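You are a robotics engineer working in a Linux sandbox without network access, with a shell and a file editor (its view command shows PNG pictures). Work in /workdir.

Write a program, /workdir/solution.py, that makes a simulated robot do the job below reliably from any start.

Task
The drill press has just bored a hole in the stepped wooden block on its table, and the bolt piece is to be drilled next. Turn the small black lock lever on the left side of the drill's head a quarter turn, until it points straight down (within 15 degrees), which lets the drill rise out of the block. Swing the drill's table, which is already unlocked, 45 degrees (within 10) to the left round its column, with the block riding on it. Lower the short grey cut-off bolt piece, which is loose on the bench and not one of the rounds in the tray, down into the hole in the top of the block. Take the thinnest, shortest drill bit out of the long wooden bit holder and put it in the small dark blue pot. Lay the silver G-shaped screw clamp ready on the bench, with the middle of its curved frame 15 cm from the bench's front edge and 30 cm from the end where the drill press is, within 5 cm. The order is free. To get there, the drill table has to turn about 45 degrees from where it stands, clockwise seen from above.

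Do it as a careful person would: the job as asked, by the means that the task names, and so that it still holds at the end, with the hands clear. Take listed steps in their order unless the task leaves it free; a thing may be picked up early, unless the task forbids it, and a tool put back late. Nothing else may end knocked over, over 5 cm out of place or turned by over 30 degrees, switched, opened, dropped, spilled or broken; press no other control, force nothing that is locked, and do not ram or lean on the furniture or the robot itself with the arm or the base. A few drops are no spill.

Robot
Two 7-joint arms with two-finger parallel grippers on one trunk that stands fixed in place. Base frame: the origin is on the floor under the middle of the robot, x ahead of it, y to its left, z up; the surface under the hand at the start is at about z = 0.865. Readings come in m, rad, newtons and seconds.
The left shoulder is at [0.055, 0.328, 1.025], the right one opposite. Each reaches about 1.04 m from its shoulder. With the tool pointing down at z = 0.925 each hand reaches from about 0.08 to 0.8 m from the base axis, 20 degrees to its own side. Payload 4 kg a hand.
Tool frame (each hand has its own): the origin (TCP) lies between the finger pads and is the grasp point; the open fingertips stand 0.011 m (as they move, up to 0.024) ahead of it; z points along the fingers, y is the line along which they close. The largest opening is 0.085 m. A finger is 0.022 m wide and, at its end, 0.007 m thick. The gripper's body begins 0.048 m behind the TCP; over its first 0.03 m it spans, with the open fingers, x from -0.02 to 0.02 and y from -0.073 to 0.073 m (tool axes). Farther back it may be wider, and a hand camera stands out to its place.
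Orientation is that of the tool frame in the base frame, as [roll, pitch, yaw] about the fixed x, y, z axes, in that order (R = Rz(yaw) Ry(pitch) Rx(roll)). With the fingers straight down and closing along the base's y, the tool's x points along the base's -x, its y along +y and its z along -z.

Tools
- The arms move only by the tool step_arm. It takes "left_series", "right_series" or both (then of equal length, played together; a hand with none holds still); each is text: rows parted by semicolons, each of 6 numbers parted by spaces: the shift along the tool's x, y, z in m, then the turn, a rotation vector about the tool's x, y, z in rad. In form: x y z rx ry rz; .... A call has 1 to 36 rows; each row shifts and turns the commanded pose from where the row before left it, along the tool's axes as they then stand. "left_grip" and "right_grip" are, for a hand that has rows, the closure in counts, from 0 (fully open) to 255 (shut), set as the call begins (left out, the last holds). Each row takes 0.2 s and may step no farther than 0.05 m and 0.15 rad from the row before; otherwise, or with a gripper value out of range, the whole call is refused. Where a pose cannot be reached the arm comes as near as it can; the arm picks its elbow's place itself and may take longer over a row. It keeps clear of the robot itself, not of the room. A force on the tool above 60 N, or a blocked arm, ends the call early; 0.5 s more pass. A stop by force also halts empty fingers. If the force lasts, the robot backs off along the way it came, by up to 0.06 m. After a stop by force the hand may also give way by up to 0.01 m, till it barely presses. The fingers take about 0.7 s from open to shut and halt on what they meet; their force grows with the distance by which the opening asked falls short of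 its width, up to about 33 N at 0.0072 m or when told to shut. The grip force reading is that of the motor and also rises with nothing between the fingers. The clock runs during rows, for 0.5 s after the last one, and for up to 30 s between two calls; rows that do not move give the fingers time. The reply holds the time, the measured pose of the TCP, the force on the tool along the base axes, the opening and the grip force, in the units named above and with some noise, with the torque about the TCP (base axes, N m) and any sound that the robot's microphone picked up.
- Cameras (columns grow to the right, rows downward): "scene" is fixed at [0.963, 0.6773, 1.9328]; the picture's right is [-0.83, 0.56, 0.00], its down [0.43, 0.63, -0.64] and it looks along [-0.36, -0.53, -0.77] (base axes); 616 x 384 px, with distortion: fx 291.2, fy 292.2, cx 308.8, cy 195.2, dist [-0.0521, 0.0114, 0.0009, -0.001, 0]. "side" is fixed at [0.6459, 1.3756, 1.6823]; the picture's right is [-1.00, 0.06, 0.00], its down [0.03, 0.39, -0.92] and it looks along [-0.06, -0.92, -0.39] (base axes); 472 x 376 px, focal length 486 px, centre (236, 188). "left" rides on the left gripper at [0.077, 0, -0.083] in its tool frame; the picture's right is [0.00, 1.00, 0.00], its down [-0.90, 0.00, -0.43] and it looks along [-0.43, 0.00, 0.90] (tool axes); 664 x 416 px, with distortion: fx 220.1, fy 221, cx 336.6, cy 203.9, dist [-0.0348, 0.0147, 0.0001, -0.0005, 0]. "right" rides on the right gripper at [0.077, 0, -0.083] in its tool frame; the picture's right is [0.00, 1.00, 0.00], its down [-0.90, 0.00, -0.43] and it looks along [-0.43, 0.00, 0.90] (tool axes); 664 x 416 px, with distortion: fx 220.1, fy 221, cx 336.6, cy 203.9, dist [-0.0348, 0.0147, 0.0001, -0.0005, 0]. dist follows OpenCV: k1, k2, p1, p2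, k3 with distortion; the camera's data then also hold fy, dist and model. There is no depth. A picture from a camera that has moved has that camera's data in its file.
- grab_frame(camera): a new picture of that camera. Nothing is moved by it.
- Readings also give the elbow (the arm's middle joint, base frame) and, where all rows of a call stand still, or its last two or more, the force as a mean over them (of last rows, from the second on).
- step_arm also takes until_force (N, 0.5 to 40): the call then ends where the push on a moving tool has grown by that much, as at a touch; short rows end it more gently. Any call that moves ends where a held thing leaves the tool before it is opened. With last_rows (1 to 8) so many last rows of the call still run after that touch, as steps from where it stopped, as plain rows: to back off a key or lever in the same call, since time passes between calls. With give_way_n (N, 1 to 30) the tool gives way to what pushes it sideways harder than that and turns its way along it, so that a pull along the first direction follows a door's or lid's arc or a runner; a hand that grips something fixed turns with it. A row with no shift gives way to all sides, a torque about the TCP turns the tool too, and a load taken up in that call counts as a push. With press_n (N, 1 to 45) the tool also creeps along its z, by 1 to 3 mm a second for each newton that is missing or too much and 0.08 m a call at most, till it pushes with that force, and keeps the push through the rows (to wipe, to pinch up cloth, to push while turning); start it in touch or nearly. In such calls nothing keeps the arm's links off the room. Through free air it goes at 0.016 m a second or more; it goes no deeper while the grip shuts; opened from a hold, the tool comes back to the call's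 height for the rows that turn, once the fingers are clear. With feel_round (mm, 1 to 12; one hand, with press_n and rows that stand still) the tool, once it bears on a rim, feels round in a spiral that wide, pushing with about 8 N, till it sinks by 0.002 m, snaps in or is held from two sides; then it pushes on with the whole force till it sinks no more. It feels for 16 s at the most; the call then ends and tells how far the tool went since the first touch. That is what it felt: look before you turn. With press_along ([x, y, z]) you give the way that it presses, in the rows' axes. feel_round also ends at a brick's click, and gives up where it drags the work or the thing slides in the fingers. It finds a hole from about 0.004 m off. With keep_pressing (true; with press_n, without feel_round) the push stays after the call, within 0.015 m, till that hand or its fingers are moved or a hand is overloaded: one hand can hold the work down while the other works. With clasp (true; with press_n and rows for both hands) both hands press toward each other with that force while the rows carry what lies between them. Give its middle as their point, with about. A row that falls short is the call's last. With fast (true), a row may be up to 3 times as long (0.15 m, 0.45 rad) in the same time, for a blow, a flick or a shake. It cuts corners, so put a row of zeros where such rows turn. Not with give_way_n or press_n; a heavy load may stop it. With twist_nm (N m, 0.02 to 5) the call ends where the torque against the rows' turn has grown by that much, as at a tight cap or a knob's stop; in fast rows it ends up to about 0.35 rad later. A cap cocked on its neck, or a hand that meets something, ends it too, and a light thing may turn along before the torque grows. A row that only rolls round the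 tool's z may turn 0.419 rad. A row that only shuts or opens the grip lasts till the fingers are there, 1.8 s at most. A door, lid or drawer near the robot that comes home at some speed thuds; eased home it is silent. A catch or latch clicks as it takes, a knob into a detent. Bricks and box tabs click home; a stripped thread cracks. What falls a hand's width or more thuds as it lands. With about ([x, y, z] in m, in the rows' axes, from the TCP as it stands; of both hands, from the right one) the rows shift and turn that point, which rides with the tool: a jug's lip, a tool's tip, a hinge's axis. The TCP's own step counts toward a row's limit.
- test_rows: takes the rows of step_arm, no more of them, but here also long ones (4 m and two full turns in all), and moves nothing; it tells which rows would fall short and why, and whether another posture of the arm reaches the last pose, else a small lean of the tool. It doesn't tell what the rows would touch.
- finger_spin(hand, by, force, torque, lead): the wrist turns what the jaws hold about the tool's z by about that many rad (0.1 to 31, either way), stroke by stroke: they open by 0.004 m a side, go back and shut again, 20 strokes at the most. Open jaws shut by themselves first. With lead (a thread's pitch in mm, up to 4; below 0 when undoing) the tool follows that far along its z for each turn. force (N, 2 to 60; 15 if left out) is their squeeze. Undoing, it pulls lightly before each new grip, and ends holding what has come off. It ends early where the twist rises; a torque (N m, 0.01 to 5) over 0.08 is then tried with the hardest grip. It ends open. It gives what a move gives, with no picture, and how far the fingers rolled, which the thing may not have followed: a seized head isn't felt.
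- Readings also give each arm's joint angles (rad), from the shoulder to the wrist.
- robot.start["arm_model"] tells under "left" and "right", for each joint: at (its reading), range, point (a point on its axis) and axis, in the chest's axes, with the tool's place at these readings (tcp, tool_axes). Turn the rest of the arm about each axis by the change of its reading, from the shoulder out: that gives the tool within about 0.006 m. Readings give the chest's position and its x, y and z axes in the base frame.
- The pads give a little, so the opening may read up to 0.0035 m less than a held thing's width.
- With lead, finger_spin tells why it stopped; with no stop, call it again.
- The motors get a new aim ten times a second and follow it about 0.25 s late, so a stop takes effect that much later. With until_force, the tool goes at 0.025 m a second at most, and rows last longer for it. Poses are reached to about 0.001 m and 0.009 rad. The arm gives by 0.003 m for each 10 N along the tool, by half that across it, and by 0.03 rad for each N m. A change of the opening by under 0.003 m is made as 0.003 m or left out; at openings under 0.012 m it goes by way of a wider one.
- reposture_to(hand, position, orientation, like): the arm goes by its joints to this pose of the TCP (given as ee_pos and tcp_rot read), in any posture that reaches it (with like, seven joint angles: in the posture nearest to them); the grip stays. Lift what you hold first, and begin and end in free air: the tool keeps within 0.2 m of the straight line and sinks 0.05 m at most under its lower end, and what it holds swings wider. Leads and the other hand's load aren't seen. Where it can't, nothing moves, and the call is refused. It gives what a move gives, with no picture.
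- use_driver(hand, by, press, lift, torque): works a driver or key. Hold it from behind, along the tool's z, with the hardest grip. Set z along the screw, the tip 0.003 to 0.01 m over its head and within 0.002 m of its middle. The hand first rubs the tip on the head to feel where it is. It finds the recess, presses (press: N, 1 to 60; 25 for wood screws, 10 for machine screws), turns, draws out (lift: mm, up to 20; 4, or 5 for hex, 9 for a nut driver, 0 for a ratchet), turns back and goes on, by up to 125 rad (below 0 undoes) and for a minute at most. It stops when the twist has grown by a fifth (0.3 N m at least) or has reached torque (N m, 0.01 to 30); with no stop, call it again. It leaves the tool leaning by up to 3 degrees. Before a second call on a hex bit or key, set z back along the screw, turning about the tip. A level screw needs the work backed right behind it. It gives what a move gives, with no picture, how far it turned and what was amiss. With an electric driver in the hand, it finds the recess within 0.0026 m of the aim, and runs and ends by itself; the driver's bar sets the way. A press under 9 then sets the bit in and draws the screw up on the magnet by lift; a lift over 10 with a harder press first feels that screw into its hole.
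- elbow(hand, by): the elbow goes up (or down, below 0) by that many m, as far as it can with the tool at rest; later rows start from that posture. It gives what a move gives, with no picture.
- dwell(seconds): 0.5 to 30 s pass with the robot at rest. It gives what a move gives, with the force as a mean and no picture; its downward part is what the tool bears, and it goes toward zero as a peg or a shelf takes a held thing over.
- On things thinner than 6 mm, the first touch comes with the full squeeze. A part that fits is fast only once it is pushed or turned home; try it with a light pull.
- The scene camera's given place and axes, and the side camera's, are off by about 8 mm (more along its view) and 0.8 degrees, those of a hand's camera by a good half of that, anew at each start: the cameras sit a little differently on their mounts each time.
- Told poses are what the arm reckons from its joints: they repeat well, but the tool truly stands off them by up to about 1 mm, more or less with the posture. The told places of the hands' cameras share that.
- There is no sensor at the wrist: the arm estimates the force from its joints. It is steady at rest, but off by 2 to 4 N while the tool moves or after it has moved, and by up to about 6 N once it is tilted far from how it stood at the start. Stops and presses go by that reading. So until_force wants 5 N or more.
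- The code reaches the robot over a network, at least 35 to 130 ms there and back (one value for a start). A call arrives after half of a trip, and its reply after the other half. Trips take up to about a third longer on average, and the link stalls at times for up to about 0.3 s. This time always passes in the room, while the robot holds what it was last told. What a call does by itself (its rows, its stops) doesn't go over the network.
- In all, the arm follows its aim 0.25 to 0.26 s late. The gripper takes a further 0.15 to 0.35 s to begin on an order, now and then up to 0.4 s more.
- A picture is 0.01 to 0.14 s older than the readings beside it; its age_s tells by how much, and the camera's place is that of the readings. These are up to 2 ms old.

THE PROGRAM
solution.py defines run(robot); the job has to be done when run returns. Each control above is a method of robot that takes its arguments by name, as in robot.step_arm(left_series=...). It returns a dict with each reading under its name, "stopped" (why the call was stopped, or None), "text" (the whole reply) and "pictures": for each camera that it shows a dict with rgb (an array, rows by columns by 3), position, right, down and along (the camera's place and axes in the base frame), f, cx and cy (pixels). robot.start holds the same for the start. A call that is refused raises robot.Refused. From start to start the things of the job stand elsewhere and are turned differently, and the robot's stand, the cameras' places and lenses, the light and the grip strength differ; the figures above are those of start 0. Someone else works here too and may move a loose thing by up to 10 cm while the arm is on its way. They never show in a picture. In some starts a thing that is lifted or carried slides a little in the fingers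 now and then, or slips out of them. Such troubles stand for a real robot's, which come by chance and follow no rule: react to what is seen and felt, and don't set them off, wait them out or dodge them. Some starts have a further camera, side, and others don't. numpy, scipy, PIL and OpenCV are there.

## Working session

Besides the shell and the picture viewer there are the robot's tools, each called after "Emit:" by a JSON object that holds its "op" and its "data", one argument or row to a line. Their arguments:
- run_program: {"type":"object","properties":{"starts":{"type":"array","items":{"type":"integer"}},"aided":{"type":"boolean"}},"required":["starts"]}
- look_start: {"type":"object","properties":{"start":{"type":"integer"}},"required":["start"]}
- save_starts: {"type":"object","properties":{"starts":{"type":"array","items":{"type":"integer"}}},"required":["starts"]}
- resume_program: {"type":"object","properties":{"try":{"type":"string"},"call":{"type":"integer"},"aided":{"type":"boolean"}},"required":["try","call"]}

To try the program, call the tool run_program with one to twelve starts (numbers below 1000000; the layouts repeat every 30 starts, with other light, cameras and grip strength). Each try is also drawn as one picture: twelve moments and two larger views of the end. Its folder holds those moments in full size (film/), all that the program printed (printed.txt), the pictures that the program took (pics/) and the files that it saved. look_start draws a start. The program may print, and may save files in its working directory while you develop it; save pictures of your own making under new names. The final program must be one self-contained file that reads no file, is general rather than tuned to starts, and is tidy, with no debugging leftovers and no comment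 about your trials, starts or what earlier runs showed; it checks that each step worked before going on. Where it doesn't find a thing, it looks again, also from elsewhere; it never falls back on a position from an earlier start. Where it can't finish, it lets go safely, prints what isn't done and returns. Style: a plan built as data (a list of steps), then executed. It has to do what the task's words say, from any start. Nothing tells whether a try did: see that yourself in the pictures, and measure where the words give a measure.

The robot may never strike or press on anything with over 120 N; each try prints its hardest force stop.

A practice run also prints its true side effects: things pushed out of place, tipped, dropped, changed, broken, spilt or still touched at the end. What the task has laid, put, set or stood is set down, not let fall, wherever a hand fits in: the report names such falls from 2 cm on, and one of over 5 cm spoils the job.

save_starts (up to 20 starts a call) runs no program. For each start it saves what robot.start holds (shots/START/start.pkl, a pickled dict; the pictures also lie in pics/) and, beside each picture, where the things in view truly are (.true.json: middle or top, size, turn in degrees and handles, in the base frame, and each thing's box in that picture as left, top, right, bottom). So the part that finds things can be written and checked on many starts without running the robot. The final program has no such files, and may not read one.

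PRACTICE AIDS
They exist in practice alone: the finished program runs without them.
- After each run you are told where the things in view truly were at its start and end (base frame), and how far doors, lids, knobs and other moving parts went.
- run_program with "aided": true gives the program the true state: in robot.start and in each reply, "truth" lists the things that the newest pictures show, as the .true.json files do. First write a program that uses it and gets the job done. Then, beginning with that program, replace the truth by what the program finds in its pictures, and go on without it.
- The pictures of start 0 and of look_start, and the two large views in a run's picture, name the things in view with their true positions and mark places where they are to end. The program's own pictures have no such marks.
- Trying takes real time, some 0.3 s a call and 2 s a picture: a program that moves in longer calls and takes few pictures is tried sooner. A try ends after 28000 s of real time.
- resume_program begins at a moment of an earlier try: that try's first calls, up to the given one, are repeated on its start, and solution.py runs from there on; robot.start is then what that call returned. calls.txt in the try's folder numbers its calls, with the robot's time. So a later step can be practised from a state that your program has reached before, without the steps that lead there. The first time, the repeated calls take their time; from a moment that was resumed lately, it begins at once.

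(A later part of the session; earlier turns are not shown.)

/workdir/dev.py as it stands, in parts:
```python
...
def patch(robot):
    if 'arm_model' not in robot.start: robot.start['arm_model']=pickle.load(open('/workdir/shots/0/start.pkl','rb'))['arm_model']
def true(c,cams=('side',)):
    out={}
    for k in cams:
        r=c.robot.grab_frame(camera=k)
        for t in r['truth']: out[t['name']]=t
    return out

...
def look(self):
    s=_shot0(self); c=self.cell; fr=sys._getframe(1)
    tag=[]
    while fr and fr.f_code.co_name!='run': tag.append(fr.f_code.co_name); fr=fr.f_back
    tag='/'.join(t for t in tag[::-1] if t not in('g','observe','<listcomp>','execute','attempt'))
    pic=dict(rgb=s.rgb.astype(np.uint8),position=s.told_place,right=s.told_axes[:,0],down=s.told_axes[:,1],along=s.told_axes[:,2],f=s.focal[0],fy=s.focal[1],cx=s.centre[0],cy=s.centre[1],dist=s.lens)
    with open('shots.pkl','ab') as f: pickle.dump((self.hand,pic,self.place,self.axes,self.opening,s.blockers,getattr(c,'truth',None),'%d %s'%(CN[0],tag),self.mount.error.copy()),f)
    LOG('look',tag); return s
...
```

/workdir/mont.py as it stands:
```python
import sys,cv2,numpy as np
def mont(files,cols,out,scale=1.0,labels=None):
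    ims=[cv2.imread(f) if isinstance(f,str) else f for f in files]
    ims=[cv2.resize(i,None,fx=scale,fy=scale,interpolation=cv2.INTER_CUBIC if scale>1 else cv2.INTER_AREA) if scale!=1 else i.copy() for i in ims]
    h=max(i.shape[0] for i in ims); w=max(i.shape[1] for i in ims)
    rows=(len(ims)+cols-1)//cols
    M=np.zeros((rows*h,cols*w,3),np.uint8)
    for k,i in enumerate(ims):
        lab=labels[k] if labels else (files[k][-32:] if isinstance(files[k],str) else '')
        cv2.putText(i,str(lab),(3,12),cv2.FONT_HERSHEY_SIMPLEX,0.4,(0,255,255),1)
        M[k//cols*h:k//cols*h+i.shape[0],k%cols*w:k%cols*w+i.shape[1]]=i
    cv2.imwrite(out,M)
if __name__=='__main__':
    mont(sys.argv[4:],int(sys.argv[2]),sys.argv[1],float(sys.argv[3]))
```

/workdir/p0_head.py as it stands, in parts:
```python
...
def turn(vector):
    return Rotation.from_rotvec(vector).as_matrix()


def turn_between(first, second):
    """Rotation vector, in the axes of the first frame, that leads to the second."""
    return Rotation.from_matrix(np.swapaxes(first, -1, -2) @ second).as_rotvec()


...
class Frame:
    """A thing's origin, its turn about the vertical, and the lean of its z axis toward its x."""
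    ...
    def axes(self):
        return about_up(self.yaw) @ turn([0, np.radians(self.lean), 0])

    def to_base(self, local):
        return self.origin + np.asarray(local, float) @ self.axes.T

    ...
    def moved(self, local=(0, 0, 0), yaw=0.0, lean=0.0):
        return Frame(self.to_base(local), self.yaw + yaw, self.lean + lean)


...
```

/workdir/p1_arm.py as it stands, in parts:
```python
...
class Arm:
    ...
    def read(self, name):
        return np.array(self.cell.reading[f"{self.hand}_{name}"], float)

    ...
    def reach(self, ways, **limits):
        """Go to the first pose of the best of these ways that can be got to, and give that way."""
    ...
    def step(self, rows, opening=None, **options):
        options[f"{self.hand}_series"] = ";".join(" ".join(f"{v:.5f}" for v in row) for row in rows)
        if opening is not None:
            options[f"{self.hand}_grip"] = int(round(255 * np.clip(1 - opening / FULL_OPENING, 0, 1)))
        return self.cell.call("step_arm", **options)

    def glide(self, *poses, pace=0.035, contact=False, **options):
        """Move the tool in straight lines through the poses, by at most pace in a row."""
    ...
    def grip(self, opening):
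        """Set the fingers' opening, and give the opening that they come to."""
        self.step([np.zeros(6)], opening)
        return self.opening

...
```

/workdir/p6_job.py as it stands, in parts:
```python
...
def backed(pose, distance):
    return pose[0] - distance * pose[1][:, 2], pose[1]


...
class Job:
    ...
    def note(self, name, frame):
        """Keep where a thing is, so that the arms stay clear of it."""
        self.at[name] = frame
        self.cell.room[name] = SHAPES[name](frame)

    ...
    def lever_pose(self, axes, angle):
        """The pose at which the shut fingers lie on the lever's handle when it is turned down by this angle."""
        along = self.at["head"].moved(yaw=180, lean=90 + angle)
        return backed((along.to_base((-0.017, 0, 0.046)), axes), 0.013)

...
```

```bash
cd /workdir && cat solution.py dev.py dv.py; cat tr.py
```

```text
import sys,os; sys.path.insert(0,'/workdir')
from dev import *
def run(robot):
    j=Job(robot)
    def clear():
        if not j.bolt_is_clear(): j.clear_bolt()
    for f in (j.find_bench,j.survey,j.turn_lever,j.lever_is_down,j.measure_table,clear,j.swing_table,j.table_is_swung,j.insert_bolt,j.bolt_is_in,j.move_bit,j.move_clamp,j.clamp_is_laid,j.clear_hands):
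        LOG('=====',f.__name__)
        try:
            r=f()
            if r is not None: print(f.__name__,r)
        except Trouble as e: print(f.__name__,'TROUBLE',e); LOG('TROUBLE',e)
        except Exception: print(traceback.format_exc()[-700:])
import json,pickle,sys,time
import numpy as np
from dv import *
np.set_printoptions(precision=4,suppress=True,linewidth=200)
def view(cam,target):
    d=np.array(target,float)-cam; R=aim(bearing(d),np.degrees(np.arctan2(-d[2],np.hypot(*d[:2])))-25.5); return np.array(cam)-R@CAMERA_PLACE,R
def rough_room(c,dx=0,dy=0):
    B=Frame(np.array([dx,dy,0.]))
    c.room.update(bench=Solid(B,(0.2,-0.38,0),(1.1,1.5,0.865)),wall=Solid(B,(1.1,-2,0),(1.5,2,3)),
      base=Solid(B,(0.55,-0.39,0.8),(0.86,-0.21,0.9)),table=Solid(B,(0.56,-0.39,0.96),(0.82,-0.21,0.99)),
      column=post(B.to_base((0.781,-0.3,0.8)),0.04,0.6),head=Solid(B,(0.575,-0.39,1.26),(1.0,-0.255,1.36)),cover=Solid(B,(0.585,-0.39,1.35),(1.02,-0.22,1.43)),
      quill=post(B.to_base((0.652,-0.311,1.03)),0.028,0.3))
def log(a,tag=''):
    r=a.cell.reading; print(tag,a.hand,'t',r['t'],r['stopped'],a.place,'F',a.force,'w',a.opening,a.read('finger_force'),'q',a.q.round(2),{k:v for k,v in r.items() if not k.startswith(('left_','right_','chest')) and 'allow a turn' not in k and k not in('t','stopped','text','pictures','truth','arm_model')},flush=True)
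def go(a,pose,*more,**kw):
    w=a.reach([Way([pose,*more])],**kw); log(a,'go d=%s'%w.direct); return w
def pic(a):
    p=a.cell.robot.grab_frame(camera=a.hand)['pictures'][a.hand]
    with open('shots.pkl','ab') as f: pickle.dump((a.hand,p,a.place,a.axes,a.opening),f)
    return p

def patch(robot):
    if 'arm_model' not in robot.start: robot.start['arm_model']=pickle.load(open('/workdir/shots/0/start.pkl','rb'))['arm_model']
def true(c,cams=('side',)):
    out={}
    for k in cams:
        r=c.robot.grab_frame(camera=k)
        for t in r['truth']: out[t['name']]=t
    return out

_call=Cell.call
def call(self,control,**a):
    r=_call(self,control,**a)
    if 'truth' in r: self.truth={t['name']:t for t in r['truth']}
    return r
Cell.call=call
import os,traceback
def wrapf(owner,name,fmt):
    f=getattr(owner,name) if not isinstance(owner,dict) else owner[name]
    def g(*a,**k):
        t=time.process_time(); r=f(*a,**k)
        try:
            m=fmt(r,*a,**k)
            if m: LOG('  '+name,m,'cpu%.1f'%(time.process_time()-t))
        except Exception as e: LOG('logerr',name,repr(e))
        return r
    if isinstance(owner,dict): owner[name]=g
    else: setattr(owner,name,g)
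def LOG(*a):
    with open('log.txt','a') as f: print('[%d %.0fs]'%(CN[0],CN[1]),*a,file=f)
CN=[0,0]
_call2=Cell.call
def call2(self,control,**a):
    CN[0]+=1; r=_call2(self,control,**a); CN[1]=self.reading['t']
    if control in('step_arm','reposture_to'):
        h='left' if 'left_series' in a or a.get('hand')=='left' else 'right'; arm=self.arms[h]
        ex={k:v for k,v in r.items() if not k.startswith(('left_','right_','chest')) and 'allow a turn' not in k and k not in('t','stopped','text','pictures','truth','arm_model')}
        LOG(control[:4],h[0],arm.place.round(4),'F',arm.force.round(1),'w %.4f f%.0f'%(arm.opening,arm.read('finger_force')),{k:v for k,v in a.items() if k not in('left_series','right_series','hand','position','like','orientation','press_along')} or '',r['stopped'] or '',ex or '')
    return r
Cell.call=call2
NAMES=dict(bolt='cut-off bolt piece',pot='dip pot',clamp='rusty screw clamp',bit='3 mm drill bit',block='holding block bore',holder='3 mm drill bit',head='quill lock lever',table='drill table',drill='drill table')
def vs(job,name,f):
    t=(getattr(job.cell,'truth',None) or {}).get(NAMES[name])
    if not t: return ''
    if name in('head',): return 'true pivot %s now %s'%(t['pivot'],t['now'])
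    if name in('table','drill'): return 'err %s now %s'%(((f.origin-t['pivot'])[:2]*1000).round(1),t['now'])
    p=np.array(t.get('centre',t.get('top'))); return 'err %s true %s yaw %s tilt %s'%(((f.origin-p)[:2]*1000).round(1),p,t.get('yaw'),t.get('tilt'))
wrapf(Job,'note',lambda r,j,n,f:'%s %s %.1f %.0f %s'%(n,f.origin,f.yaw,f.lean,vs(j,n,f)))
wrapf(Job,'sightings',lambda r,j,n,sh,m,re:'%s n=%d '%(n,len(sh))+' '.join('%.2f@%s'%(a,b.origin[:2].round(3)) for a,b in r[:3]))
wrapf(Arm,'rank',lambda r,a,w,**k:'%s %d ways %s'%(a.hand[0],len(w),'cost %.2f direct %s az %.0f p %.0f'%(r[0].cost,r[0].direct,bearing(-np.cross(UP,r[0].poses[-1][1][:,1])),np.degrees(np.arctan2(-r[0].poses[-1][1][2,2],r[0].poses[-1][1][2,0]))) if r else 'NONE'))
wrapf(Job,'see_head',lambda r,j:'lever %s collar %.3f'%(j.lever_angle,j.collar))
import dv
wrapf(dv.__dict__,'fit',lambda r,sh,f,sp,solids=(),pattern=(),screens=():'%.2f d=%s %.1f'%(r[0],((r[1].origin-f.origin)*1000).round(1),r[1].yaw-f.yaw) if sys._getframe(2).f_code.co_name!='candidates' else None)
_shot0=Arm.look
def look(self):
    s=_shot0(self); c=self.cell; fr=sys._getframe(1)
    tag=[]
    while fr and fr.f_code.co_name!='run': tag.append(fr.f_code.co_name); fr=fr.f_back
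    tag='/'.join(t for t in tag[::-1] if t not in('g','observe','<listcomp>','execute','attempt'))
    pic=dict(rgb=s.rgb.astype(np.uint8),position=s.told_place,right=s.told_axes[:,0],down=s.told_axes[:,1],along=s.told_axes[:,2],f=s.focal[0],fy=s.focal[1],cx=s.centre[0],cy=s.centre[1],dist=s.lens)
    with open('shots.pkl','ab') as f: pickle.dump((self.hand,pic,self.place,self.axes,self.opening,s.blockers,getattr(c,'truth',None),'%d %s'%(CN[0],tag),self.mount.error.copy()),f)
    LOG('look',tag); return s
Arm.look=look
import json,pickle,sys,time,os,glob
import numpy as np
for f in sorted(glob.glob('/workdir/p[0-9]_*.py')): exec(compile(open(f).read(),f,'exec'))
np.set_printoptions(precision=4,suppress=True,linewidth=200)
from mont import mont
def load(run,cal='saved'):
    mounts={h:Mount() for h in HANDS}; out=[]
    with open(glob.glob(f'/workdir/runs/{run}*/shots.pkl')[0],'rb') as f:
        while True:
            try: r=pickle.load(f)
            except EOFError: break
            h,p,pl,ax,op=r[:5]
            s=Shot(p,mounts[h],(pl,ax),op,r[5] if len(r)>5 else ()); s.hand=h; out.append(s)
            if len(r)>5: s.truth,s.tag,s.err=r[6:9]
            if cal=='fit': mounts[h].add(s)
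            else:
                if mounts[h].wood is None: mounts[h].wood=wood_tint(s)
                if len(r)>5: mounts[h].error=s.err
    return out
def bgr(s,k=1):
    im=np.clip(s.rgb if hasattr(s,'rgb') else s,0,255).astype(np.uint8)
    im=np.ascontiguousarray(im[...,::-1]) if im.ndim==3 else cv2.cvtColor(im,cv2.COLOR_GRAY2BGR)
    return cv2.resize(im,None,fx=k,fy=k,interpolation=cv2.INTER_CUBIC) if k!=1 else im
def poly(im,s,pts,k=1,col=(0,255,0),closed=False):
    pts=np.array(pts,float)
    if closed: pts=np.vstack([pts,pts[:1]])
    P=np.concatenate([np.linspace(a,b,8) for a,b in zip(pts,pts[1:])]); u=s.project(P)
    if np.abs(u).max()<1100: cv2.polylines(im,[np.round(((u+.5)*k-.5)*16).astype(np.int32)],False,col,1,cv2.LINE_AA,4)
def wire(im,s,so,k=1,col=(0,255,0)):
    l,h,r=np.array(so.low),np.array(so.high),so.rounding; ring=[]
    for (cx,cy),a0 in zip([(h[0]-r,h[1]-r),(l[0]+r,h[1]-r),(l[0]+r,l[1]+r),(h[0]-r,l[1]+r)],(0,90,180,270)):
        ring+=[np.array([cx,cy,0])+r*heading(a0+a) for a in((0,30,60,90) if r else (0,))]
    ring=np.array(ring)
    for z in(l[2],h[2]): poly(im,s,so.frame.to_base(ring+[0,0,z]),k,col,True)
    for p in ring[::max(1,len(ring)//4)]: poly(im,s,so.frame.to_base([p+[0,0,l[2]],p+[0,0,h[2]]]),k,col)
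def mark(im,s,p,k=1,col=(0,0,255),r=4):
    for u in np.atleast_2d(s.project(p)):
        if np.abs(u).max()<2000: cv2.circle(im,tuple(np.round(((u+.5)*k-.5)*16).astype(int).tolist()),int(r*16),col,1,cv2.LINE_AA,4)
def tri(obs):
    A=np.zeros((3,3));b=np.zeros(3)
    for s,u in obs:
        r=s.rays(u); M=np.eye(3)-np.outer(r,r); A+=M; b+=M@s.place
    p=np.linalg.solve(A,b); return p,[float(norm(s.project(p)-u).round(1)) for s,u in obs]
def loadpics(run,hand,mount=None,opening=0.085):
    mount=mount or Mount(); out=[]
    for f in sorted(glob.glob(f'/workdir/runs/{run}*/pics/*_{hand}.png')):
        p=json.load(open(f[:-3]+'json')); p['rgb']=cv2.imread(f)[...,::-1]; s=Shot(p,mount,None,opening); s.name=os.path.basename(f)[:3]; s.hand=hand
        t=np.radians(25.5); M=np.array([[0,1,0],[-np.cos(t),0,-np.sin(t)],[-np.sin(t),0,np.cos(t)]]); R=s.told_axes@M
        s.tool=(s.told_place-R@CAMERA_PLACE,R); out.append(s)
    return out

def post(foot,r,h): return rod(Frame(np.array(foot,float)),r,0,h)
def dots(im,s,pts,k=1,col=(0,255,0)):
    for u in s.project(pts):
        if np.abs(u).max()<2000: cv2.circle(im,tuple(np.round(((u+.5)*k-.5)*16).astype(int).tolist()),8,col,-1,cv2.LINE_AA,4)
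def crop(im,s,p,k,w,h=None):
    h=h or w; u=(s.project(p)+.5)*k; return cv2.getRectSubPix(im,(int(w*k),int(h*k)),(float(u[0]),float(u[1])))
def escore(shots,solids,screens=()):
    t=0;n=0
    for s in shots:
        try: p,nm=visible_edges(s,solids,screens)
        except Exception: continue
        if not len(p): continue
        pr=s.sample(s.edges,p)[0]; x,y=nm.T; ac=(pr*np.c_[x*x,2*x*y,y*y]).sum(1); sl=np.sqrt(np.maximum(2*ac-pr[:,0]-pr[:,2],0)); t+=(sl/(sl+.08)).sum(); n+=len(p)
    return t/max(n,1)
def dims(sets,x,make,steps=(0.002,0.001,0.0005),rng=3):
    x=np.array(x,float)
    f=lambda x: np.mean([escore(sh,*make(F,x)) for sh,F in sets])
    for st in steps:
        for i in range(len(x)):
            c=[x+np.eye(len(x))[i]*st*k for k in range(-rng,rng+1)]; v=[f(y) for y in c]; x=c[int(np.argmax(v))]
    return x,max(v)
def shift_of(n):
    import tr; return np.array(tr.truth(n%30)['workbench']['top'])-[0.65,0.54,0.865]
def draw(s,solids,k=2,screens=()):
    im=bgr(s,k); dots(im,s,visible_edges(s,solids,screens)[0],k); return im
import json,glob,pickle,numpy as np
def truth(s):
    out={}
    for f in sorted(glob.glob(f'shots/{s}/pics/*.true.json')):
        for t in json.load(open(f))['things']:
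            out.setdefault(t['name'],t)
    return out
def start(s): return pickle.load(open(f'shots/{s}/start.pkl','rb'))
```

```bash
cd /workdir && grep -n "def see_head" -A 22 p6_job.py; sed -n '60,400p' runs/010_start0/log.txt | cut -c1-210 | grep -v "  rank" | sed -n '1,260p'
```

```text
161:    def see_head(self):
162-        """Measure the head's place, the lever's angle and the chuck's height; give the arm that looked."""
163-        target = self.at["head"].to_base((0, -0.01, -0.02))
164-        views = [vantages(target, distance, self.at["head"].yaw + azimuth, pitch, 0.5)
165-                 for distance, azimuth, pitch in ((0.26, -52, 14), (0.22, -80, 22))]
166-        arm = self.cell.choose((views[1], {}), (self.lever_ways(), dict(opening=0, touch=("lever",))))
167-        arm.grip(FULL_OPENING)
168-        shots = [arm.observe(view) for view in views]
169-        self.note_head(max((self.at["drill"].moved(yaw=yaw) for yaw in range(-15, 16)),
170-                           key=lambda frame: sharpness(shots, drill_head(frame.moved(-COLUMN_FROM_LEVER)))))
171-        score, head = fit(shots, self.at["head"], (0.002, 0.003, 0.001, 1), drill_head(self.at["head"]))
172-        if score < 0.35:
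173-            raise Trouble("the drill's head is not to be made out")
174-        self.lever_angle = max(range(-20, 101, 2), key=lambda a: sharpness(shots, lock_lever(head, a), drill_head(head)))
175-        self.note_head(head.moved(COLUMN_FROM_LEVER))
176-        self.collar = collar_height(shots[0], head)
177-        return arm
178-
179-    def turn_lever(self):
180-        arm = self.see_head()
181-        arm.grip(0)
182-        way = arm.reach(self.lever_ways(), opening=0, touch=("lever",))
183-        axes = way.poses[0][1]
[37 92s]   fit 0.54 d=[ 1.6 -3.1  1.1] 0.1 cpu0.1
[37 92s]   note head [ 0.6356 -0.2524  1.2711] 5.0 0 true pivot [0.635, -0.262, 1.272] now 90.0 cpu0.0
[37 92s]   see_head lever 2 collar -0.093 cpu4.4
[38 95s] step l [ 0.6179 -0.1243  1.2518] F [-1.8 -0.2 -0.6] w 0.0000 f17 {'left_grip': 255}  
[39 97s] step l [ 0.5735 -0.1772  1.3113] F [-1.8  1.4 -0.1] w 0.0000 f17   
[40 98s] step l [ 0.5866 -0.2441  1.2921] F [-1.2  0.4  1.8] w 0.0000 f17   
[41 104s] step l [ 0.5943 -0.247   1.2538] F [-3.   2.   0.3] w 0.0000 f18  stopped in row 24 (left hand): the arm was blocked (hand on something outside); the commanded pose is now the measured one {'stops so 
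[42 105s] step l [ 0.5666 -0.2491  1.2532] F [-2.4  0.5 -0.2] w 0.0000 f17   {'stops so far': 1}
[42 105s]   note head [ 0.6356 -0.2524  1.2711] 5.0 0 true pivot [0.635, -0.262, 1.272] now 33.9 cpu0.0
[43 106s] step l [ 0.5478 -0.1825  1.266 ] F [-1.2  1.9 -2.5] w 0.0000 f18   {'stops so far': 1}
[43 106s] ===== lever_is_down
[44 109s] step l [ 0.5482 -0.183   1.2659] F [-1.   2.1 -1.9] w 0.0851 f0 {'left_grip': 0}  {'stops so far': 1}
[45 112s] step l [ 0.5259 -0.1428  1.2455] F [-2.8  1.9 -0.3] w 0.0851 f0   {'stops so far': 1}
[47 113s] look lever_is_down/see_head
[48 116s] step l [ 0.6047 -0.1424  1.2528] F [-0.8  1.2 -0.3] w 0.0851 f0   {'stops so far': 1}
[50 117s] look lever_is_down/see_head
[50 117s]   note head [ 0.634  -0.2493  1.27  ] 4.9 0 true pivot [0.635, -0.262, 1.272] now 33.9 cpu0.0
[50 117s]   fit 0.54 d=[ 1.7 -3.   1. ] 0.5 cpu0.1
[50 117s]   note head [ 0.6357 -0.2523  1.271 ] 5.4 0 true pivot [0.635, -0.262, 1.272] now 33.9 cpu0.0
[50 117s]   see_head lever 58 collar -0.036 cpu4.2
[50 117s] ===== measure_table
[51 122s] repo l [ 0.4449 -0.3064  1.1135] F [-1.8  1.5 -1.6] w 0.0851 f0   {'stops so far': 1}
[52 126s] repo l [ 0.5363 -0.2583  1.108 ] F [-1.4  0.8 -0.1] w 0.0851 f0   {'stops so far': 1}
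[53 127s] step l [ 0.5365 -0.2575  1.109 ] F [-1.8  1.3  0.3] w 0.0851 f0   {'stops so far': 1}
[55 128s] look measure_table/see_table
[56 131s] step l [ 0.6005 -0.2707  1.0512] F [-0.2  0.3 -0.8] w 0.0851 f0   {'stops so far': 1}
[58 132s] look measure_table/see_table
[58 132s]   note block [ 0.6508 -0.2997  1.033 ] -0.1 0 err [-1.2 11.3] true [ 0.652 -0.311  1.009] yaw -90.0 tilt None cpu0.0
[58 132s]   note table [ 0.7808 -0.3     0.865 ] -0.1 0 err [-0.2 -0. ] now 0.0 cpu0.0
[58 132s]   fit 0.45 d=[  2.2 -10.9   0. ] 0.4 cpu0.1
[58 132s]   fit 0.46 d=[ 0.  -0.1  0. ] -0.0 cpu0.1
[58 132s]   note block [ 0.653  -0.3107  1.033 ] 0.2 0 err [1.  0.3] true [ 0.652 -0.311  1.009] yaw -90.0 tilt None cpu0.0
[58 132s] ===== clear
[58 132s]   note block [ 0.6829 -0.2173  1.033 ] -44.8 0 err [30.9 93.7] true [ 0.652 -0.311  1.009] yaw -90.0 tilt None cpu0.0
[58 132s]   note table [ 0.7808 -0.3     0.865 ] -45.1 0 err [-0.2 -0. ] now 0.0 cpu0.0
[58 132s]   note block [ 0.653  -0.3107  1.033 ] 0.2 0 err [1.  0.3] true [ 0.652 -0.311  1.009] yaw -90.0 tilt None cpu0.0
[58 132s]   note table [ 0.7808 -0.3     0.865 ] -0.1 0 err [-0.2 -0. ] now 0.0 cpu0.0
[59 136s] step l [ 0.6009 -0.2698  1.0508] F [-0.2  0.2 -1. ] w 0.0353 f0 {'left_grip': 150}  {'stops so far': 1}
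[60 140s] repo l [0.4163 0.0349 1.0531] F [0.7 0.3 0.9] w 0.0353 f0   {'stops so far': 1}
[61 144s] repo l [ 0.6548 -0.1303  0.9582] F [-1.7 -0.1  0.2] w 0.0353 f0   {'stops so far': 1}
[62 145s] step l [ 0.6559 -0.1302  0.9585] F [-1.6 -0.8 -0.4] w 0.0353 f0   {'stops so far': 1}
[64 146s] look clear/clear_bolt/pick_bolt/close_in
[64 146s]   sightings bolt n=1 0.27@[ 0.656 -0.183] cpu0.1
[64 146s]   note bolt [ 0.6562 -0.1825  0.865 ] 0.0 0 err [0.2 0.5] true [ 0.656 -0.183  0.878] yaw -9.0 tilt 0 cpu0.0
[65 148s] step l [ 0.6562 -0.175   0.9042] F [-0.6  0.1  1.5] w 0.0353 f0   {'stops so far': 1}
[67 149s] look clear/clear_bolt/pick_bolt
[67 149s]   sightings bolt n=1 0.21@[ 0.656 -0.182] cpu0.0
[68 152s] step l [ 0.656  -0.1758  0.9048] F [ 0.  -0.1  1. ] w 0.0091 f33 {'left_grip': 255}  {'stops so far': 1}
[69 154s] step l [ 0.6568 -0.1747  0.9547] F [-1.4  0.8 -0.9] w 0.0091 f33   {'stops so far': 1}
[70 160s] step l [ 0.5063 -0.1467  0.9563] F [-1.7 -0.7  0.2] w 0.0091 f33   {'stops so far': 1}
[71 162s] step l [ 0.5057 -0.1456  0.9108] F [-2.1  0.9  0.1] w 0.0091 f34   {'stops so far': 1}
[72 164s] step l [ 0.5068 -0.1448  0.9043] F [-2.2  0.8  0.3] w 0.0091 f33 {'until_force': 5}  {'stops so far': 1}
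[73 165s] step l [ 0.5068 -0.1448  0.9043] F [-2.   0.9 -0.1] w 0.0353 f0 {'left_grip': 150}  {'stops so far': 1}
[74 167s] step l [ 0.506  -0.1448  0.9331] F [-2.5 -0.3 -0.7] w 0.0353 f0   {'stops so far': 1}
[74 167s]   note bolt [ 0.5062 -0.1525  0.865 ] 0.0 0 err [-0.8 -0.5] true [ 0.507 -0.152  0.878] yaw -9.0 tilt 0 cpu0.0
[75 168s] step l [ 0.5062 -0.1447  0.9732] F [-1.9  1.   0. ] w 0.0353 f0   {'stops so far': 1}
[75 168s] ===== swing_table
[76 175s] step l [0.444  0.7175 1.1733] F [-0.8 -2.2  0.5] w 0.0353 f0   {'stops so far': 1}
[77 176s] step r [ 0.3806 -0.6464  1.1732] F [ 0.3  0.  -1.1] w 0.0000 f26 {'right_grip': 255}  {'stops so far': 1}
[78 183s] repo r [ 0.5252 -0.4331  1.0305] F [ 0.3  1.5 -1.8] w 0.0000 f27   {'stops so far': 1}
[79 184s] step r [ 0.5242 -0.434   1.0304] F [-0.1  1.7 -1.3] w 0.0000 f27   {'stops so far': 1}
[80 185s] step r [ 0.5797 -0.4146  0.9898] F [ 2.6  0.6 -1.7] w 0.0000 f27   {'stops so far': 1}
[81 193s] step r [ 0.553 -0.248  0.989] F [-0.2 -2.4 -2.3] w 0.0000 f27 {'until_force': 40}  {'stops so far': 1}
[82 195s] step r [ 0.5614 -0.2208  0.9894] F [-1.  -1.5 -1.1] w 0.0000 f26 {'until_force': 40}  {'stops so far': 1}
[82 195s]   note block [ 0.6829 -0.2173  1.033 ] -44.8 0 err [ 0.9 -0.3] true [ 0.682 -0.217  1.009] yaw -135.0 tilt None cpu0.0
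[82 195s]   note table [ 0.7808 -0.3     0.865 ] -45.1 0 err [-0.2 -0. ] now 44.8 cpu0.0
[83 195s] step r [ 0.5533 -0.2293  0.9889] F [ 1.4  0.5 -2.6] w 0.0000 f27   {'stops so far': 1}
[84 197s] step r [ 0.5    -0.2079  1.029 ] F [ 1.  -0.8 -1.3] w 0.0000 f26   {'stops so far': 1}
[85 198s] step r [ 0.4996 -0.2085  1.0291] F [ 0.6  0.5 -1.6] w 0.0847 f0 {'right_grip': 0}  {'stops so far': 1}
[86 200s] step r [ 0.5933 -0.1348  1.1081] F [ 0.1  0.4 -1.5] w 0.0847 f0   {'stops so far': 1}
[88 201s] look swing_table/push_table/see_table
[89 204s] step r [ 0.6535 -0.1612  1.0815] F [ 0.4  0.1 -0.1] w 0.0847 f0   {'stops so far': 1}
[91 205s] look swing_table/push_table/see_table
[91 205s]   note block [ 0.6829 -0.2173  1.033 ] -44.8 0 err [ 0.9 -0.3] true [ 0.682 -0.217  1.009] yaw -135.0 tilt None cpu0.0
[91 205s]   note table [ 0.7808 -0.3     0.865 ] -45.1 0 err [-0.2 -0. ] now 44.8 cpu0.0
[91 205s]   fit 0.48 d=[-1.   1.7  0. ] -0.0 cpu0.1
[91 205s]   fit 0.48 d=[ 0.1 -0.   0. ] -0.0 cpu0.1
[91 205s]   note block [ 0.682  -0.2155  1.033 ] -44.8 0 err [-0.   1.5] true [ 0.682 -0.217  1.009] yaw -135.0 tilt None cpu0.0
[91 205s] ===== table_is_swung
[91 205s] ===== insert_bolt
[92 209s] step r [ 0.6535 -0.1612  1.082 ] F [ 0.6  0.  -0.1] w 0.0357 f0 {'right_grip': 150}  {'stops so far': 1}
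[93 212s] step r [ 0.4626 -0.1274  0.9585] F [-1.3  0.1 -1.7] w 0.0357 f0   {'stops so far': 1}
[95 213s] look insert_bolt/pick_bolt/close_in
[95 213s]   sightings bolt n=1 0.25@[ 0.507 -0.152] cpu0.1
[95 213s]   note bolt [ 0.5071 -0.152   0.865 ] 0.0 0 err [ 0.1 -0. ] true [ 0.507 -0.152  0.878] yaw -9.0 tilt 0 cpu0.0
[96 216s] step r [ 0.5009 -0.1493  0.9036] F [-1.1  0.  -0.9] w 0.0357 f0   {'stops so far': 1}
[98 217s] look insert_bolt/pick_bolt
[98 217s]   sightings bolt n=1 0.26@[ 0.507 -0.152] cpu0.1
[99 220s] step r [ 0.5007 -0.1478  0.9046] F [-1.2 -0.7 -1.4] w 0.0095 f33 {'right_grip': 255}  {'stops so far': 1}
[100 221s] step r [ 0.5003 -0.1482  0.9542] F [ 0.2  0.4 -2.5] w 0.0095 f32   {'stops so far': 1}
[101 225s] step r [ 0.5011 -0.1473  1.0976] F [-0.3  0.1 -2.3] w 0.0095 f33   {'stops so far': 1}
[102 227s] step r [ 0.656  -0.1905  1.0979] F [-0.6  1.4 -1.3] w 0.0095 f33   {'stops so far': 1}
[104 228s] look insert_bolt
[104 228s]   fit 0.69 d=[ 0.1 -0.1  0. ] -0.9 cpu0.1
[104 228s]   note block [ 0.6821 -0.2156  1.033 ] -45.7 0 err [0.1 1.4] true [ 0.682 -0.217  1.009] yaw -135.0 tilt None cpu0.0
[105 230s] step r [ 0.6779 -0.2116  1.0763] F [-1.3 -0.2 -2. ] w 0.0095 f33   {'stops so far': 1}
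[106 232s] step r [ 0.6778 -0.2105  1.0734] F [-0.8 -0.6 -0.3] w 0.0095 f33 {'until_force': 6} stopped in row 5 (right hand): the force on the tool changed by as much as was asked; the commanded pose now lies o
[107 249s] step r [ 0.6821 -0.2139  1.0734] F [0.7 2.9 4.7] w 0.0095 f33 {'press_n': 9, 'feel_round': 5}  {'the right tool went since the first touch': [0.0048, -0.0033, -0.0001], 'stops so far': 1}
[108 250s] step r [ 0.6822 -0.2164  1.0914] F [-0.3  0.  -1.7] w 0.0095 f33   {'stops so far': 1}
[109 253s] step r [ 0.6826 -0.216   1.0981] F [-0.6  0.2 -2.4] w 0.0095 f33   {'stops so far': 1}
[110 254s] step r [ 0.656  -0.1897  1.0973] F [-1.7 -1.7 -1.5] w 0.0095 f33   {'stops so far': 1}
[112 255s] look insert_bolt
[112 255s]   fit 0.74 d=[0.9 1.2 0. ] 0.3 cpu0.1
[112 255s]   note block [ 0.683  -0.2144  1.033 ] -45.4 0 err [0.  0.6] true [ 0.683 -0.215  1.009] yaw -136.0 tilt None cpu0.0
[113 258s] step r [ 0.6778 -0.2105  1.0777] F [ 0.1 -0.7 -1.1] w 0.0095 f33   {'stops so far': 1}
[114 260s] step r [ 0.6783 -0.21    1.0732] F [ 1.  -1.4 -0.5] w 0.0095 f32 {'until_force': 6} stopped in row 6 (right hand): the force on the tool changed by as much as was asked; the commanded pose now lies o
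[115 264s] step r [ 0.6762 -0.2082  1.0592] F [-0.1 -2.   0.2] w 0.0095 f33 {'press_n': 9, 'feel_round': 5} stopped in row 3 (right hand): it sank and bears again, or is held from two sides; the commanded pose 
[116 265s] step r [ 0.6762 -0.2082  1.0591] F [-0.3 -1.8 -0.7] w 0.0248 f0 {'right_grip': 180}  {'stops so far': 1}
[117 266s] step r [ 0.6765 -0.2083  1.0885] F [-0.6 -0.7 -1.3] w 0.0248 f0   {'stops so far': 1}
[118 267s] step r [ 0.6578 -0.1898  1.1198] F [ 1.1  0.  -2.2] w 0.0248 f0   {'stops so far': 1}
[118 267s] ===== bolt_is_in
[119 268s] step r [ 0.6579 -0.19    1.1196] F [ 1.2  0.1 -2.2] w 0.0851 f0 {'right_grip': 0}  {'stops so far': 1}
[120 270s] step r [ 0.5942 -0.1318  1.109 ] F [ 0.8 -1.2 -1.3] w 0.0851 f0   {'stops so far': 1}
[122 271s] look bolt_is_in/see_table
[123 274s] step r [ 0.6531 -0.1589  1.081 ] F [-0.6 -0.8 -0.6] w 0.0851 f0   {'stops so far': 1}
[125 275s] look bolt_is_in/see_table
[125 275s]   note block [ 0.6845 -0.2127  1.033 ] -46.4 0 err [3.5 0.3] true [ 0.681 -0.213  1.009] yaw -137.0 tilt None cpu0.0
[125 275s]   note table [ 0.7808 -0.3     0.865 ] -46.1 0 err [-0.2 -0. ] now 45.6 cpu0.0
[125 275s]   fit 0.49 d=[-2.7 -0.1  0. ] 0.1 cpu0.1
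[125 275s]   fit 0.49 d=[-0.  0.  0.] 0.0 cpu0.1
[125 275s]   note block [ 0.6818 -0.2128  1.033 ] -46.3 0 err [0.8 0.2] true [ 0.681 -0.213  1.009] yaw -137.0 tilt None cpu0.0
[125 275s] ===== move_bit
[126 280s] repo r [ 0.6887 -0.1088  1.5101] F [ 1.4  0.7 -0.7] w 0.0851 f0   {'stops so far': 1}
[127 285s] repo r [ 0.6017 -0.5035  1.6763] F [ 1.6  0.2 -1.9] w 0.0851 f0   {'stops so far': 1}
[128 289s] repo r [ 0.4542 -0.7179  1.1749] F [-0.7 -0.4 -0.6] w 0.0851 f0   {'stops so far': 1}
[129 290s] step r [ 0.4539 -0.7165  1.1747] F [-1.5 -0.1 -0.6] w 0.0851 f0   {'stops so far': 1}
[130 292s] step l [0.444  0.7171 1.1733] F [-1.2  0.3 -0.3] w 0.0851 f0 {'left_grip': 0}  {'stops so far': 1}
[131 297s] step l [0.7471 0.0423 1.0218] F [1.  0.2 1.5] w 0.0851 f0   {'stops so far': 1}
[133 298s] look move_bit/seek/views_of
[134 301s] step l [0.773  0.1169 1.0222] F [ 0.  -2.2 -0.1] w 0.0851 f0   {'stops so far': 1}
[136 302s] look move_bit/seek/views_of
[136 302s]   sightings pot n=2 0.27@[0.851 0.048] 0.03@[0.733 0.03 ] -0.10@[ 0.732 -0.047] cpu0.6
[136 302s]   note pot [0.8511 0.0483 0.865 ] 0.0 0 err [0.1 0.3] true [0.851 0.048 0.89 ] yaw 48.0 tilt 0 cpu0.0
[137 307s] step l [0.7803 0.2582 0.9913] F [ 0.1  0.9 -0.3] w 0.0851 f0   {'stops so far': 1}
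[139 308s] look move_bit/see_holder
[140 312s] repo l [0.7754 0.2269 0.9844] F [-1.8 -0.3  0.1] w 0.0851 f0   {'stops so far': 1}
[141 315s] repo l [0.7835 0.3524 0.9908] F [-1.4 -0.3 -1.8] w 0.0851 f0   {'stops so far': 1}
[142 316s] step l [0.7833 0.3519 0.9904] F [-1.2  0.1 -1.8] w 0.0851 f0   {'stops so far': 1}
[144 317s] look move_bit/see_holder
[144 317s]   sightings holder n=2 0.14@[0.911 0.436] -0.15@[0.917 0.558] -0.17@[0.937 0.56 ] cpu3.2
[144 317s]   fit 0.42 d=[-0.4  0.5  0. ] -0.1 cpu0.2
[144 317s]   fit 0.27 d=[-0.3  0.6  0. ] 0.1 cpu0.2
[144 317s]   note holder [0.9104 0.4362 0.865 ] -0.0 0 err [0.4 0.2] true [0.91  0.436 0.903] yaw 30.0 tilt 180 cpu0.0
[144 317s]   note bit [0.9104 0.4362 0.873 ] -0.0 0 err [0.4 0.2] true [0.91  0.436 0.903] yaw 30.0 tilt 180 cpu0.0
[145 323s] step l [0.7835 0.3522 0.9903] F [-0.5  0.4 -1.4] w 0.0224 f0 {'left_grip': 189}  {'stops so far': 1}
[146 326s] repo l [0.8563 0.4364 0.9737] F [-0.9  1.6 -0.1] w 0.0224 f0   {'stops so far': 1}
[147 327s] step l [0.8563 0.4361 0.9736] F [-1.1  1.4  0.3] w 0.0224 f0   {'stops so far': 1}
[149 328s] look move_bit
[149 328s]   fit 0.38 d=[-0.7 -0.   0. ] 0.0 cpu0.1
[149 328s]   note bit [0.9098 0.4362 0.873 ] -0.0 0 err [-0.2  0.2] true [0.91  0.436 0.903] yaw 30.0 tilt 180 cpu0.0
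[150 331s] step l [0.9018 0.4358 0.9348] F [0.7 1.5 0.1] w 0.0224 f0   {'stops so far': 1}
[152 332s] look move_bit
[153 335s] step l [0.9014 0.4359 0.9345] F [0.8 1.4 0.2] w 0.0028 f29 {'left_grip': 255}  {'stops so far': 1}
[155 336s] look move_bit
[156 340s] step l [0.9016 0.4358 0.9756] F [-0.5  0.5 -0.6] w 0.0028 f28   {'stops so far': 1}
[157 340s] step l [0.9009 0.4359 1.0044] F [-1.6  0.2  0.9] w 0.0028 f29   {'stops so far': 1}
[159 342s] look move_bit
[160 350s] step l [0.9009 0.4358 1.0844] F [-0.5  0.3  1.1] w 0.0028 f29   {'stops so far': 1}
[161 355s] step l [0.8057 0.0761 1.0062] F [-0.6  1.  -1.5] w 0.0028 f29   {'stops so far': 1}
[163 356s] look move_bit/close_in
[163 356s]   sightings pot n=1 0.21@[0.851 0.048] cpu0.1
[163 356s]   note pot [0.8512 0.0484 0.865 ] 0.0 0 err [0.2 0.4] true [0.851 0.048 0.89 ] yaw 48.0 tilt 0 cpu0.0
[164 358s] step l [0.8434 0.0527 0.9933] F [-1.2  1.   0.7] w 0.0028 f29   {'stops so far': 1}
[165 361s] step l [0.8432 0.0527 0.9387] F [-2.1  0.2 -0.3] w 0.0028 f29 {'until_force': 6}  {'stops so far': 1}
[167 362s] look move_bit
[168 364s] step l [0.8434 0.0526 0.9397] F [-2.1  0.3 -0.2] w 0.0161 f0 {'left_grip': 207}  {'stops so far': 1}
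[169 366s] step l [0.843  0.0523 0.9686] F [-1.3 -0.4 -0.4] w 0.0161 f0   {'stops so far': 1}
[170 367s] step l [0.8431 0.053  1.0184] F [-0.4  0.   1.3] w 0.0161 f0   {'stops so far': 1}
[171 368s] step l [0.8431 0.053  1.0185] F [-0.7 -0.1  1.5] w 0.0851 f0 {'left_grip': 0}  {'stops so far': 1}
[172 370s] step l [0.7807 0.0451 0.9496] F [-0.7 -0.5 -1.2] w 0.0851 f0   {'stops so far': 1}
[174 371s] look move_bit/views_of
[175 373s] step l [0.799  0.0933 0.95  ] F [-2.1 -1.5 -0.1] w 0.0851 f0   {'stops so far': 1}
[177 374s] look move_bit/views_of
[177 374s] ===== move_clamp
[178 377s] step l [0.7988 0.0948 0.9485] F [-1.6 -0.7 -0.6] w 0.0504 f0 {'left_grip': 105}  {'stops so far': 1}
[179 379s] step l [0.5853 0.0539 1.0017] F [-0.9 -0.3  1.2] w 0.0504 f0   {'stops so far': 1}
[181 380s] look move_clamp/close_in
[181 380s]   sightings clamp n=1 0.12@[0.547 0.084] cpu0.2
[181 380s]   note clamp [0.5465 0.0837 0.865 ] -0.8 0 err [-0.5  6.7] true [0.547 0.077 0.877] yaw -91.0 tilt 0 cpu0.0
[182 384s] step l [0.5838 0.0618 0.8921] F [-1.9 -1.1  1.1] w 0.0504 f0   {'stops so far': 1}
[183 385s] step l [0.5838 0.0618 0.8922] F [-1.9 -1.2  1.1] w 0.0248 f33 {'left_grip': 255}  {'stops so far': 1}
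[184 387s] step l [0.5838 0.0615 0.9373] F [-1.6 -0.7 -8.9] w 0.0248 f33   {'stops so far': 1}
[186 388s] look move_clamp
[187 396s] step l [ 0.3775 -0.1006  0.9371] F [-0.1  0.1 -7.7] w 0.0248 f33   {'stops so far': 1}
[188 398s] step l [ 0.3776 -0.0991  0.8999] F [-1.  -1.3 -7.4] w 0.0248 f33   {'stops so far': 1}
[189 399s] step l [ 0.3782 -0.0998  0.8926] F [-2.2 -0.5 -3.7] w 0.0248 f33 {'until_force': 10}  {'stops so far': 1}
[190 400s] step l [ 0.3774 -0.0999  0.8915] F [-1.9 -0.6  1.1] w 0.0504 f0 {'left_grip': 105}  {'stops so far': 1}
[191 401s] step l [ 0.3771 -0.1001  0.9216] F [-2.  -0.8  0.9] w 0.0504 f0   {'stops so far': 1}
[191 401s]   note clamp [ 0.3402 -0.078   0.865 ] -0.8 0 err [-1.8  6. ] true [ 0.342 -0.084  0.877] yaw -92.0 tilt 0 cpu0.0
[192 402s] step l [ 0.3777 -0.0997  0.9714] F [-2.   0.7 -0.5] w 0.0504 f0   {'stops so far': 1}
[193 404s] step l [ 0.3776 -0.1001  0.9718] F [-1.7  0.6  0. ] w 0.0851 f0 {'left_grip': 0}  {'stops so far': 1}
[194 407s] step l [ 0.2533 -0.0221  1.0226] F [-1.3 -0.8 -0.7] w 0.0851 f0   {'stops so far': 1}
[196 408s] look move_clamp/seek/views_of
[197 412s] step l [0.316  0.0234 1.0213] F [-2.6  1.  -1.7] w 0.0851 f0   {'stops so far': 1}
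[199 412s] look move_clamp/seek/views_of
[199 412s]   sightings clamp n=2 0.18@[ 0.343 -0.084] -0.17@[ 0.332 -0.162] -0.17@[ 0.341 -0.116] cpu1.0
[199 412s]   note clamp [ 0.343  -0.0841  0.865 ] -3.0 0 err [ 1.  -0.1] true [ 0.342 -0.084  0.877] yaw -92.0 tilt 0 cpu0.0
[199 412s] ===== clamp_is_laid
[199 412s] ===== clear_hands
[200 418s] step l [0.373  0.6478 1.1723] F [ 0.5 -0.4  0.7] w 0.0851 f0   {'stops so far': 1}
```

```bash
cd /workdir && sed -n '36,46p' runs/010_start0/calls.txt | cut -c1-300; cat > solution.py <<'E'
import sys,os; sys.path.insert(0,'/workdir')
from dev import *
def run(robot):
    patch(robot)
    j=Job(robot); j.at['head']=Frame(np.array([0.6356,-0.2524,1.2711]),5.0)
    a=j.cell.arms['left']; axes=aim(5-90+10,10)
    print(a.place, turn_between(a.axes,axes))
    cmd=a.place
    for ang in np.arange(8,100,8):
        p=j.lever_pose(axes,ang)[0]; d=(p-cmd)@axes; cmd=p
        r=a.step([np.r_[d/2,0,0,0]]*2)
        t=true(j.cell,('left',))
        print(ang,(a.place-p).round(4),turn_between(axes,a.axes).round(3),a.force.round(0),a.read('torque').round(1),a.opening,t.get('quill lock lever',{}).get('now'),r['stopped'])
        if r['stopped']: cmd=a.place
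E
```

```text
36 92.0 s dwell
37 92.0 s grab_frame
38 95.3 s step_arm
39 97.3 s step_arm
40 98.4 s step_arm
41 104.3 s step_arm
42 105.2 s step_arm
43 106.3 s step_arm
44 109.3 s step_arm
45 112.1 s step_arm
46 113.1 s dwell
```

Emit:
{"op": "resume_program", "data": {
  "try": "010_start0",
  "call": 40,
  "aided": true
}}

```text
start 0: the program ran to its end; ended at 112 s after 24 calls; force stops 0; side effects: quill lock is still touched; picture: runs/011_start0/film.png
truly, at the start (base frame, m): quill lock lever middle [0.61, -0.253, 1.272], turned to 90.0 degrees (shut 0.0, open 90.0); drill table middle [0.676, -0.297, 0.978], turned to 0.0 degrees (shut 0.0, open 60.0); cut-off bolt piece middle [0.656, -0.183, 0.878], turned -9.0 degrees; holding block bore top [0.652, -0.311, 1.009], turned -90.0 degrees; 3 mm drill bit middle [0.91, 0.436, 0.903], turned 30.0 degrees; dip pot middle [0.851, 0.048, 0.89], turned 48.0 degrees; rusty screw clamp middle [0.547, 0.077, 0.877], turned -91.0 degrees; workbench top [0.65, 0.54, 0.865], turned -90.0 degrees; chuck sleeve middle [0.652, -0.311, 1.155], turned to 0.0 degrees (shut -290.0, open 700.0); 9.5 mm drill bit middle [0.652, -0.311, 1.089], turned -90.0 degrees; chuck collar middle [0.652, -0.311, 1.179], turned to -0.0 degrees (shut 0.0, open 360.0); vice screw middle [0.57, 0.369, 0.908], turned to -0.0 degrees (shut -4200.0, open 3540.0); quill middle [0.652, -0.311, 1.256], slid to -0.0 (shut -0.036, open 0.014); split holding block middle [0.652, -0.305, 1.01], turned -90.0 degrees; vice jaw middle [0.57, 0.46, 0.897], slid to -0.0 (shut -0.035, open 0.03); drill vice middle [0.57, 0.447, 0.893], turned -90.0 degrees
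truly, at the end (base frame, m): quill lock lever middle [0.623, -0.252, 1.25], turned to 29.0 degrees (shut 0.0, open 90.0); drill table middle [0.676, -0.297, 0.978], turned to 0.0 degrees (shut 0.0, open 60.0); holding block bore top [0.652, -0.311, 1.009], turned -90.0 degrees; dip pot middle [0.851, 0.048, 0.89], turned 48.0 degrees; rusty screw clamp middle [0.547, 0.077, 0.877], turned -91.0 degrees; workbench top [0.65, 0.54, 0.865], turned -90.0 degrees; start button middle [0.589, -0.297, 1.289], slid to -0.0 (shut 0.0, open 0.004); chuck collar middle [0.652, -0.311, 1.215], turned to -0.0 degrees (shut 0.0, open 360.0); quill middle [0.652, -0.311, 1.292], slid to -0.036 (shut -0.036, open 0.014); stop button middle [0.592, -0.335, 1.289], slid to -0.0 (shut 0.0, open 0.004); speed dial middle [0.582, -0.317, 1.319], turned to -0.0 degrees (shut 0.0, open 220.0); chuck sleeve middle [0.652, -0.311, 1.191], turned to 0.0 degrees (shut -290.0, open 700.0); 9.5 mm drill bit middle [0.652, -0.311, 1.125], turned -90.0 degrees; feed handle middle [0.692, -0.393, 1.298], turned to -121.3 degrees (shut -122.0, open 48.0); belt guard lid middle [0.786, -0.299, 1.409], turned to -0.0 degrees (shut 0.0, open 105.0); split holding block middle [0.652, -0.305, 1.01], turned -90.0 degrees
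truly, parts that move: quill lock lever turns from 0 (shut) to 90 (open) degrees: 90 at the start, 29 to 90 on the way, 29 at the end; drill table turns from 0 (shut) to 60 (open) degrees: 0 at the start, 0 to 0 on the way, 0 at the end; chuck sleeve turns from -290 (shut) to 700 (open) degrees: 0 at the start, 0 to 0 on the way, 0 at the end; chuck collar turns from 0 (shut) to 360 (open) degrees: -0 at the start, -0 to -0 on the way, -0 at the end; vice screw turns from -4200 (shut) to 3540 (open) degrees: -0 at the start, -0 to -0 on the way, -0 at the end; quill slides from -36 (shut) to 14 (open) mm: -0 at the start, -36 to -0 on the way, -36 at the end; vice jaw slides from -35 (shut) to 30 (open) mm: -0 at the start, -0 to -0 on the way, -0 at the end; clamp pad slides from -34 (shut) to 58 (open) mm: 0 at the start, 0 to 0 on the way, 0 at the end
[ 0.5868 -0.244   1.2921] [ 0.001  -0.0038 -0.0044]
8 [0.0003 0.0002 0.0079] [0.004 0.014 0.01 ] [ 2. -2.  9.] [-0.1 -0.1  0.2] 0.0 89.9 None
16 [0.0008 0.0004 0.0146] [0.008 0.026 0.015] [ 6. -5. 16.] [-0.3 -0.2  0.3] 0.0 89.9 None
24 [0.0011 0.0007 0.0212] [0.009 0.032 0.02 ] [ 6. -4. 22.] [-0.3 -0.2  0.3] 0.0 89.4 None
32 [-0.0005  0.0005  0.024 ] [0.008 0.038 0.021] [ 3. -2. 24.] [-0.4 -0.3  0.4] 0.0 84.6 None
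40 [-0.0023  0.0004  0.0247] [0.006 0.037 0.024] [ 3. -3. 25.] [-0.4 -0.2  0.2] 0.0 77.1 None
48 [-0.0045  0.0002  0.0263] [0.004 0.039 0.023] [-1.  1. 25.] [-0.4 -0.3  0.2] 0.0 71.0 None
56 [-0.0078  0.0001  0.0291] [-0.001  0.041  0.027] [-5.  3. 27.] [-0.5 -0.3  0.2] 0.0 67.0 None
64 [-0.0122 -0.0008  0.0338] [-0.005  0.05   0.036] [-3.  2.  1.] [-0.3  0.   0.3] 0.0 65.7 stopped in row 2 (left hand): the arm was blocked (hand on something outside); the commanded pose is now the measured one
72 [-0.0144 -0.0043  0.0322] [-0.019  0.087  0.065] [-5.  3.  1.] [-0.3 -0.2  0.3] 0.0 57.6 stopped in row 2 (left hand): the arm was blocked (hand on something outside); the commanded pose is now the measured one
80 [-0.0175 -0.0064  0.0311] [-0.035  0.121  0.091] [-5.  3.  1.] [-0.3 -0.1  0.3] 0.0 49.5 stopped in row 2 (left hand): the arm was blocked (hand on something outside); the commanded pose is now the measured one
88 [-0.0181 -0.0088  0.0274] [-0.056  0.151  0.111] [-29.  10.  19.] [-0.4 -0.3  0.4] 0.0 36.2 None
96 [-0.0216 -0.0092  0.0268] [-0.061  0.149  0.11 ] [-36.  15.  16.] [-0.3 -0.1  0.6] 0.0 29.1 None
```

```bash
cd /workdir && cat > solution.py <<'E'
import sys,os; sys.path.insert(0,'/workdir')
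from dev import *
def run(robot):
    patch(robot)
    j=Job(robot); H=Frame(np.array([0.6356,-0.2524,1.2711]),5.0); j.note('head',H)
    a=j.cell.arms['left']
    def pose(ang):
        al=H.moved(yaw=180,lean=90+ang); z=-H.axes[:,1]; x=-al.axes[:,2]
        return backed((al.to_base((0,0,0.046)),np.stack([x,np.cross(z,x),z],1)),0.011)
    a.grip(0.04)
    w=a.reach([Way([backed(pose(0),0.07),pose(0),pose(45),pose(90)])],touch=('lever',),margin=-0.01)
    a.glide(pose(0),pace=0.015); print(a.grip(0)); a.look()
    cp,ca=a.place,a.axes
    for ang in np.arange(10,101,10):
        p,R=pose(ang); d=(p-cp)@ca; s=turn_between(ca,R); cp,ca=p,R
        r=a.step([np.r_[d/2,s/2],np.r_[d@turn(s/2)/2,s/2]])
        t=true(j.cell,('left',))
        print(ang,(a.place-p).round(4),turn_between(R,a.axes).round(3),a.force.round(0),a.read('torque').round(1),a.opening,t.get('quill lock lever',{}).get('now'),r['stopped'])
        if r['stopped']: cp,ca=a.place,a.axes
    a.look(); a.grip(0.04); a.glide(backed((a.place,a.axes),0.06),contact=True)
E
```

```text
(no output)
```

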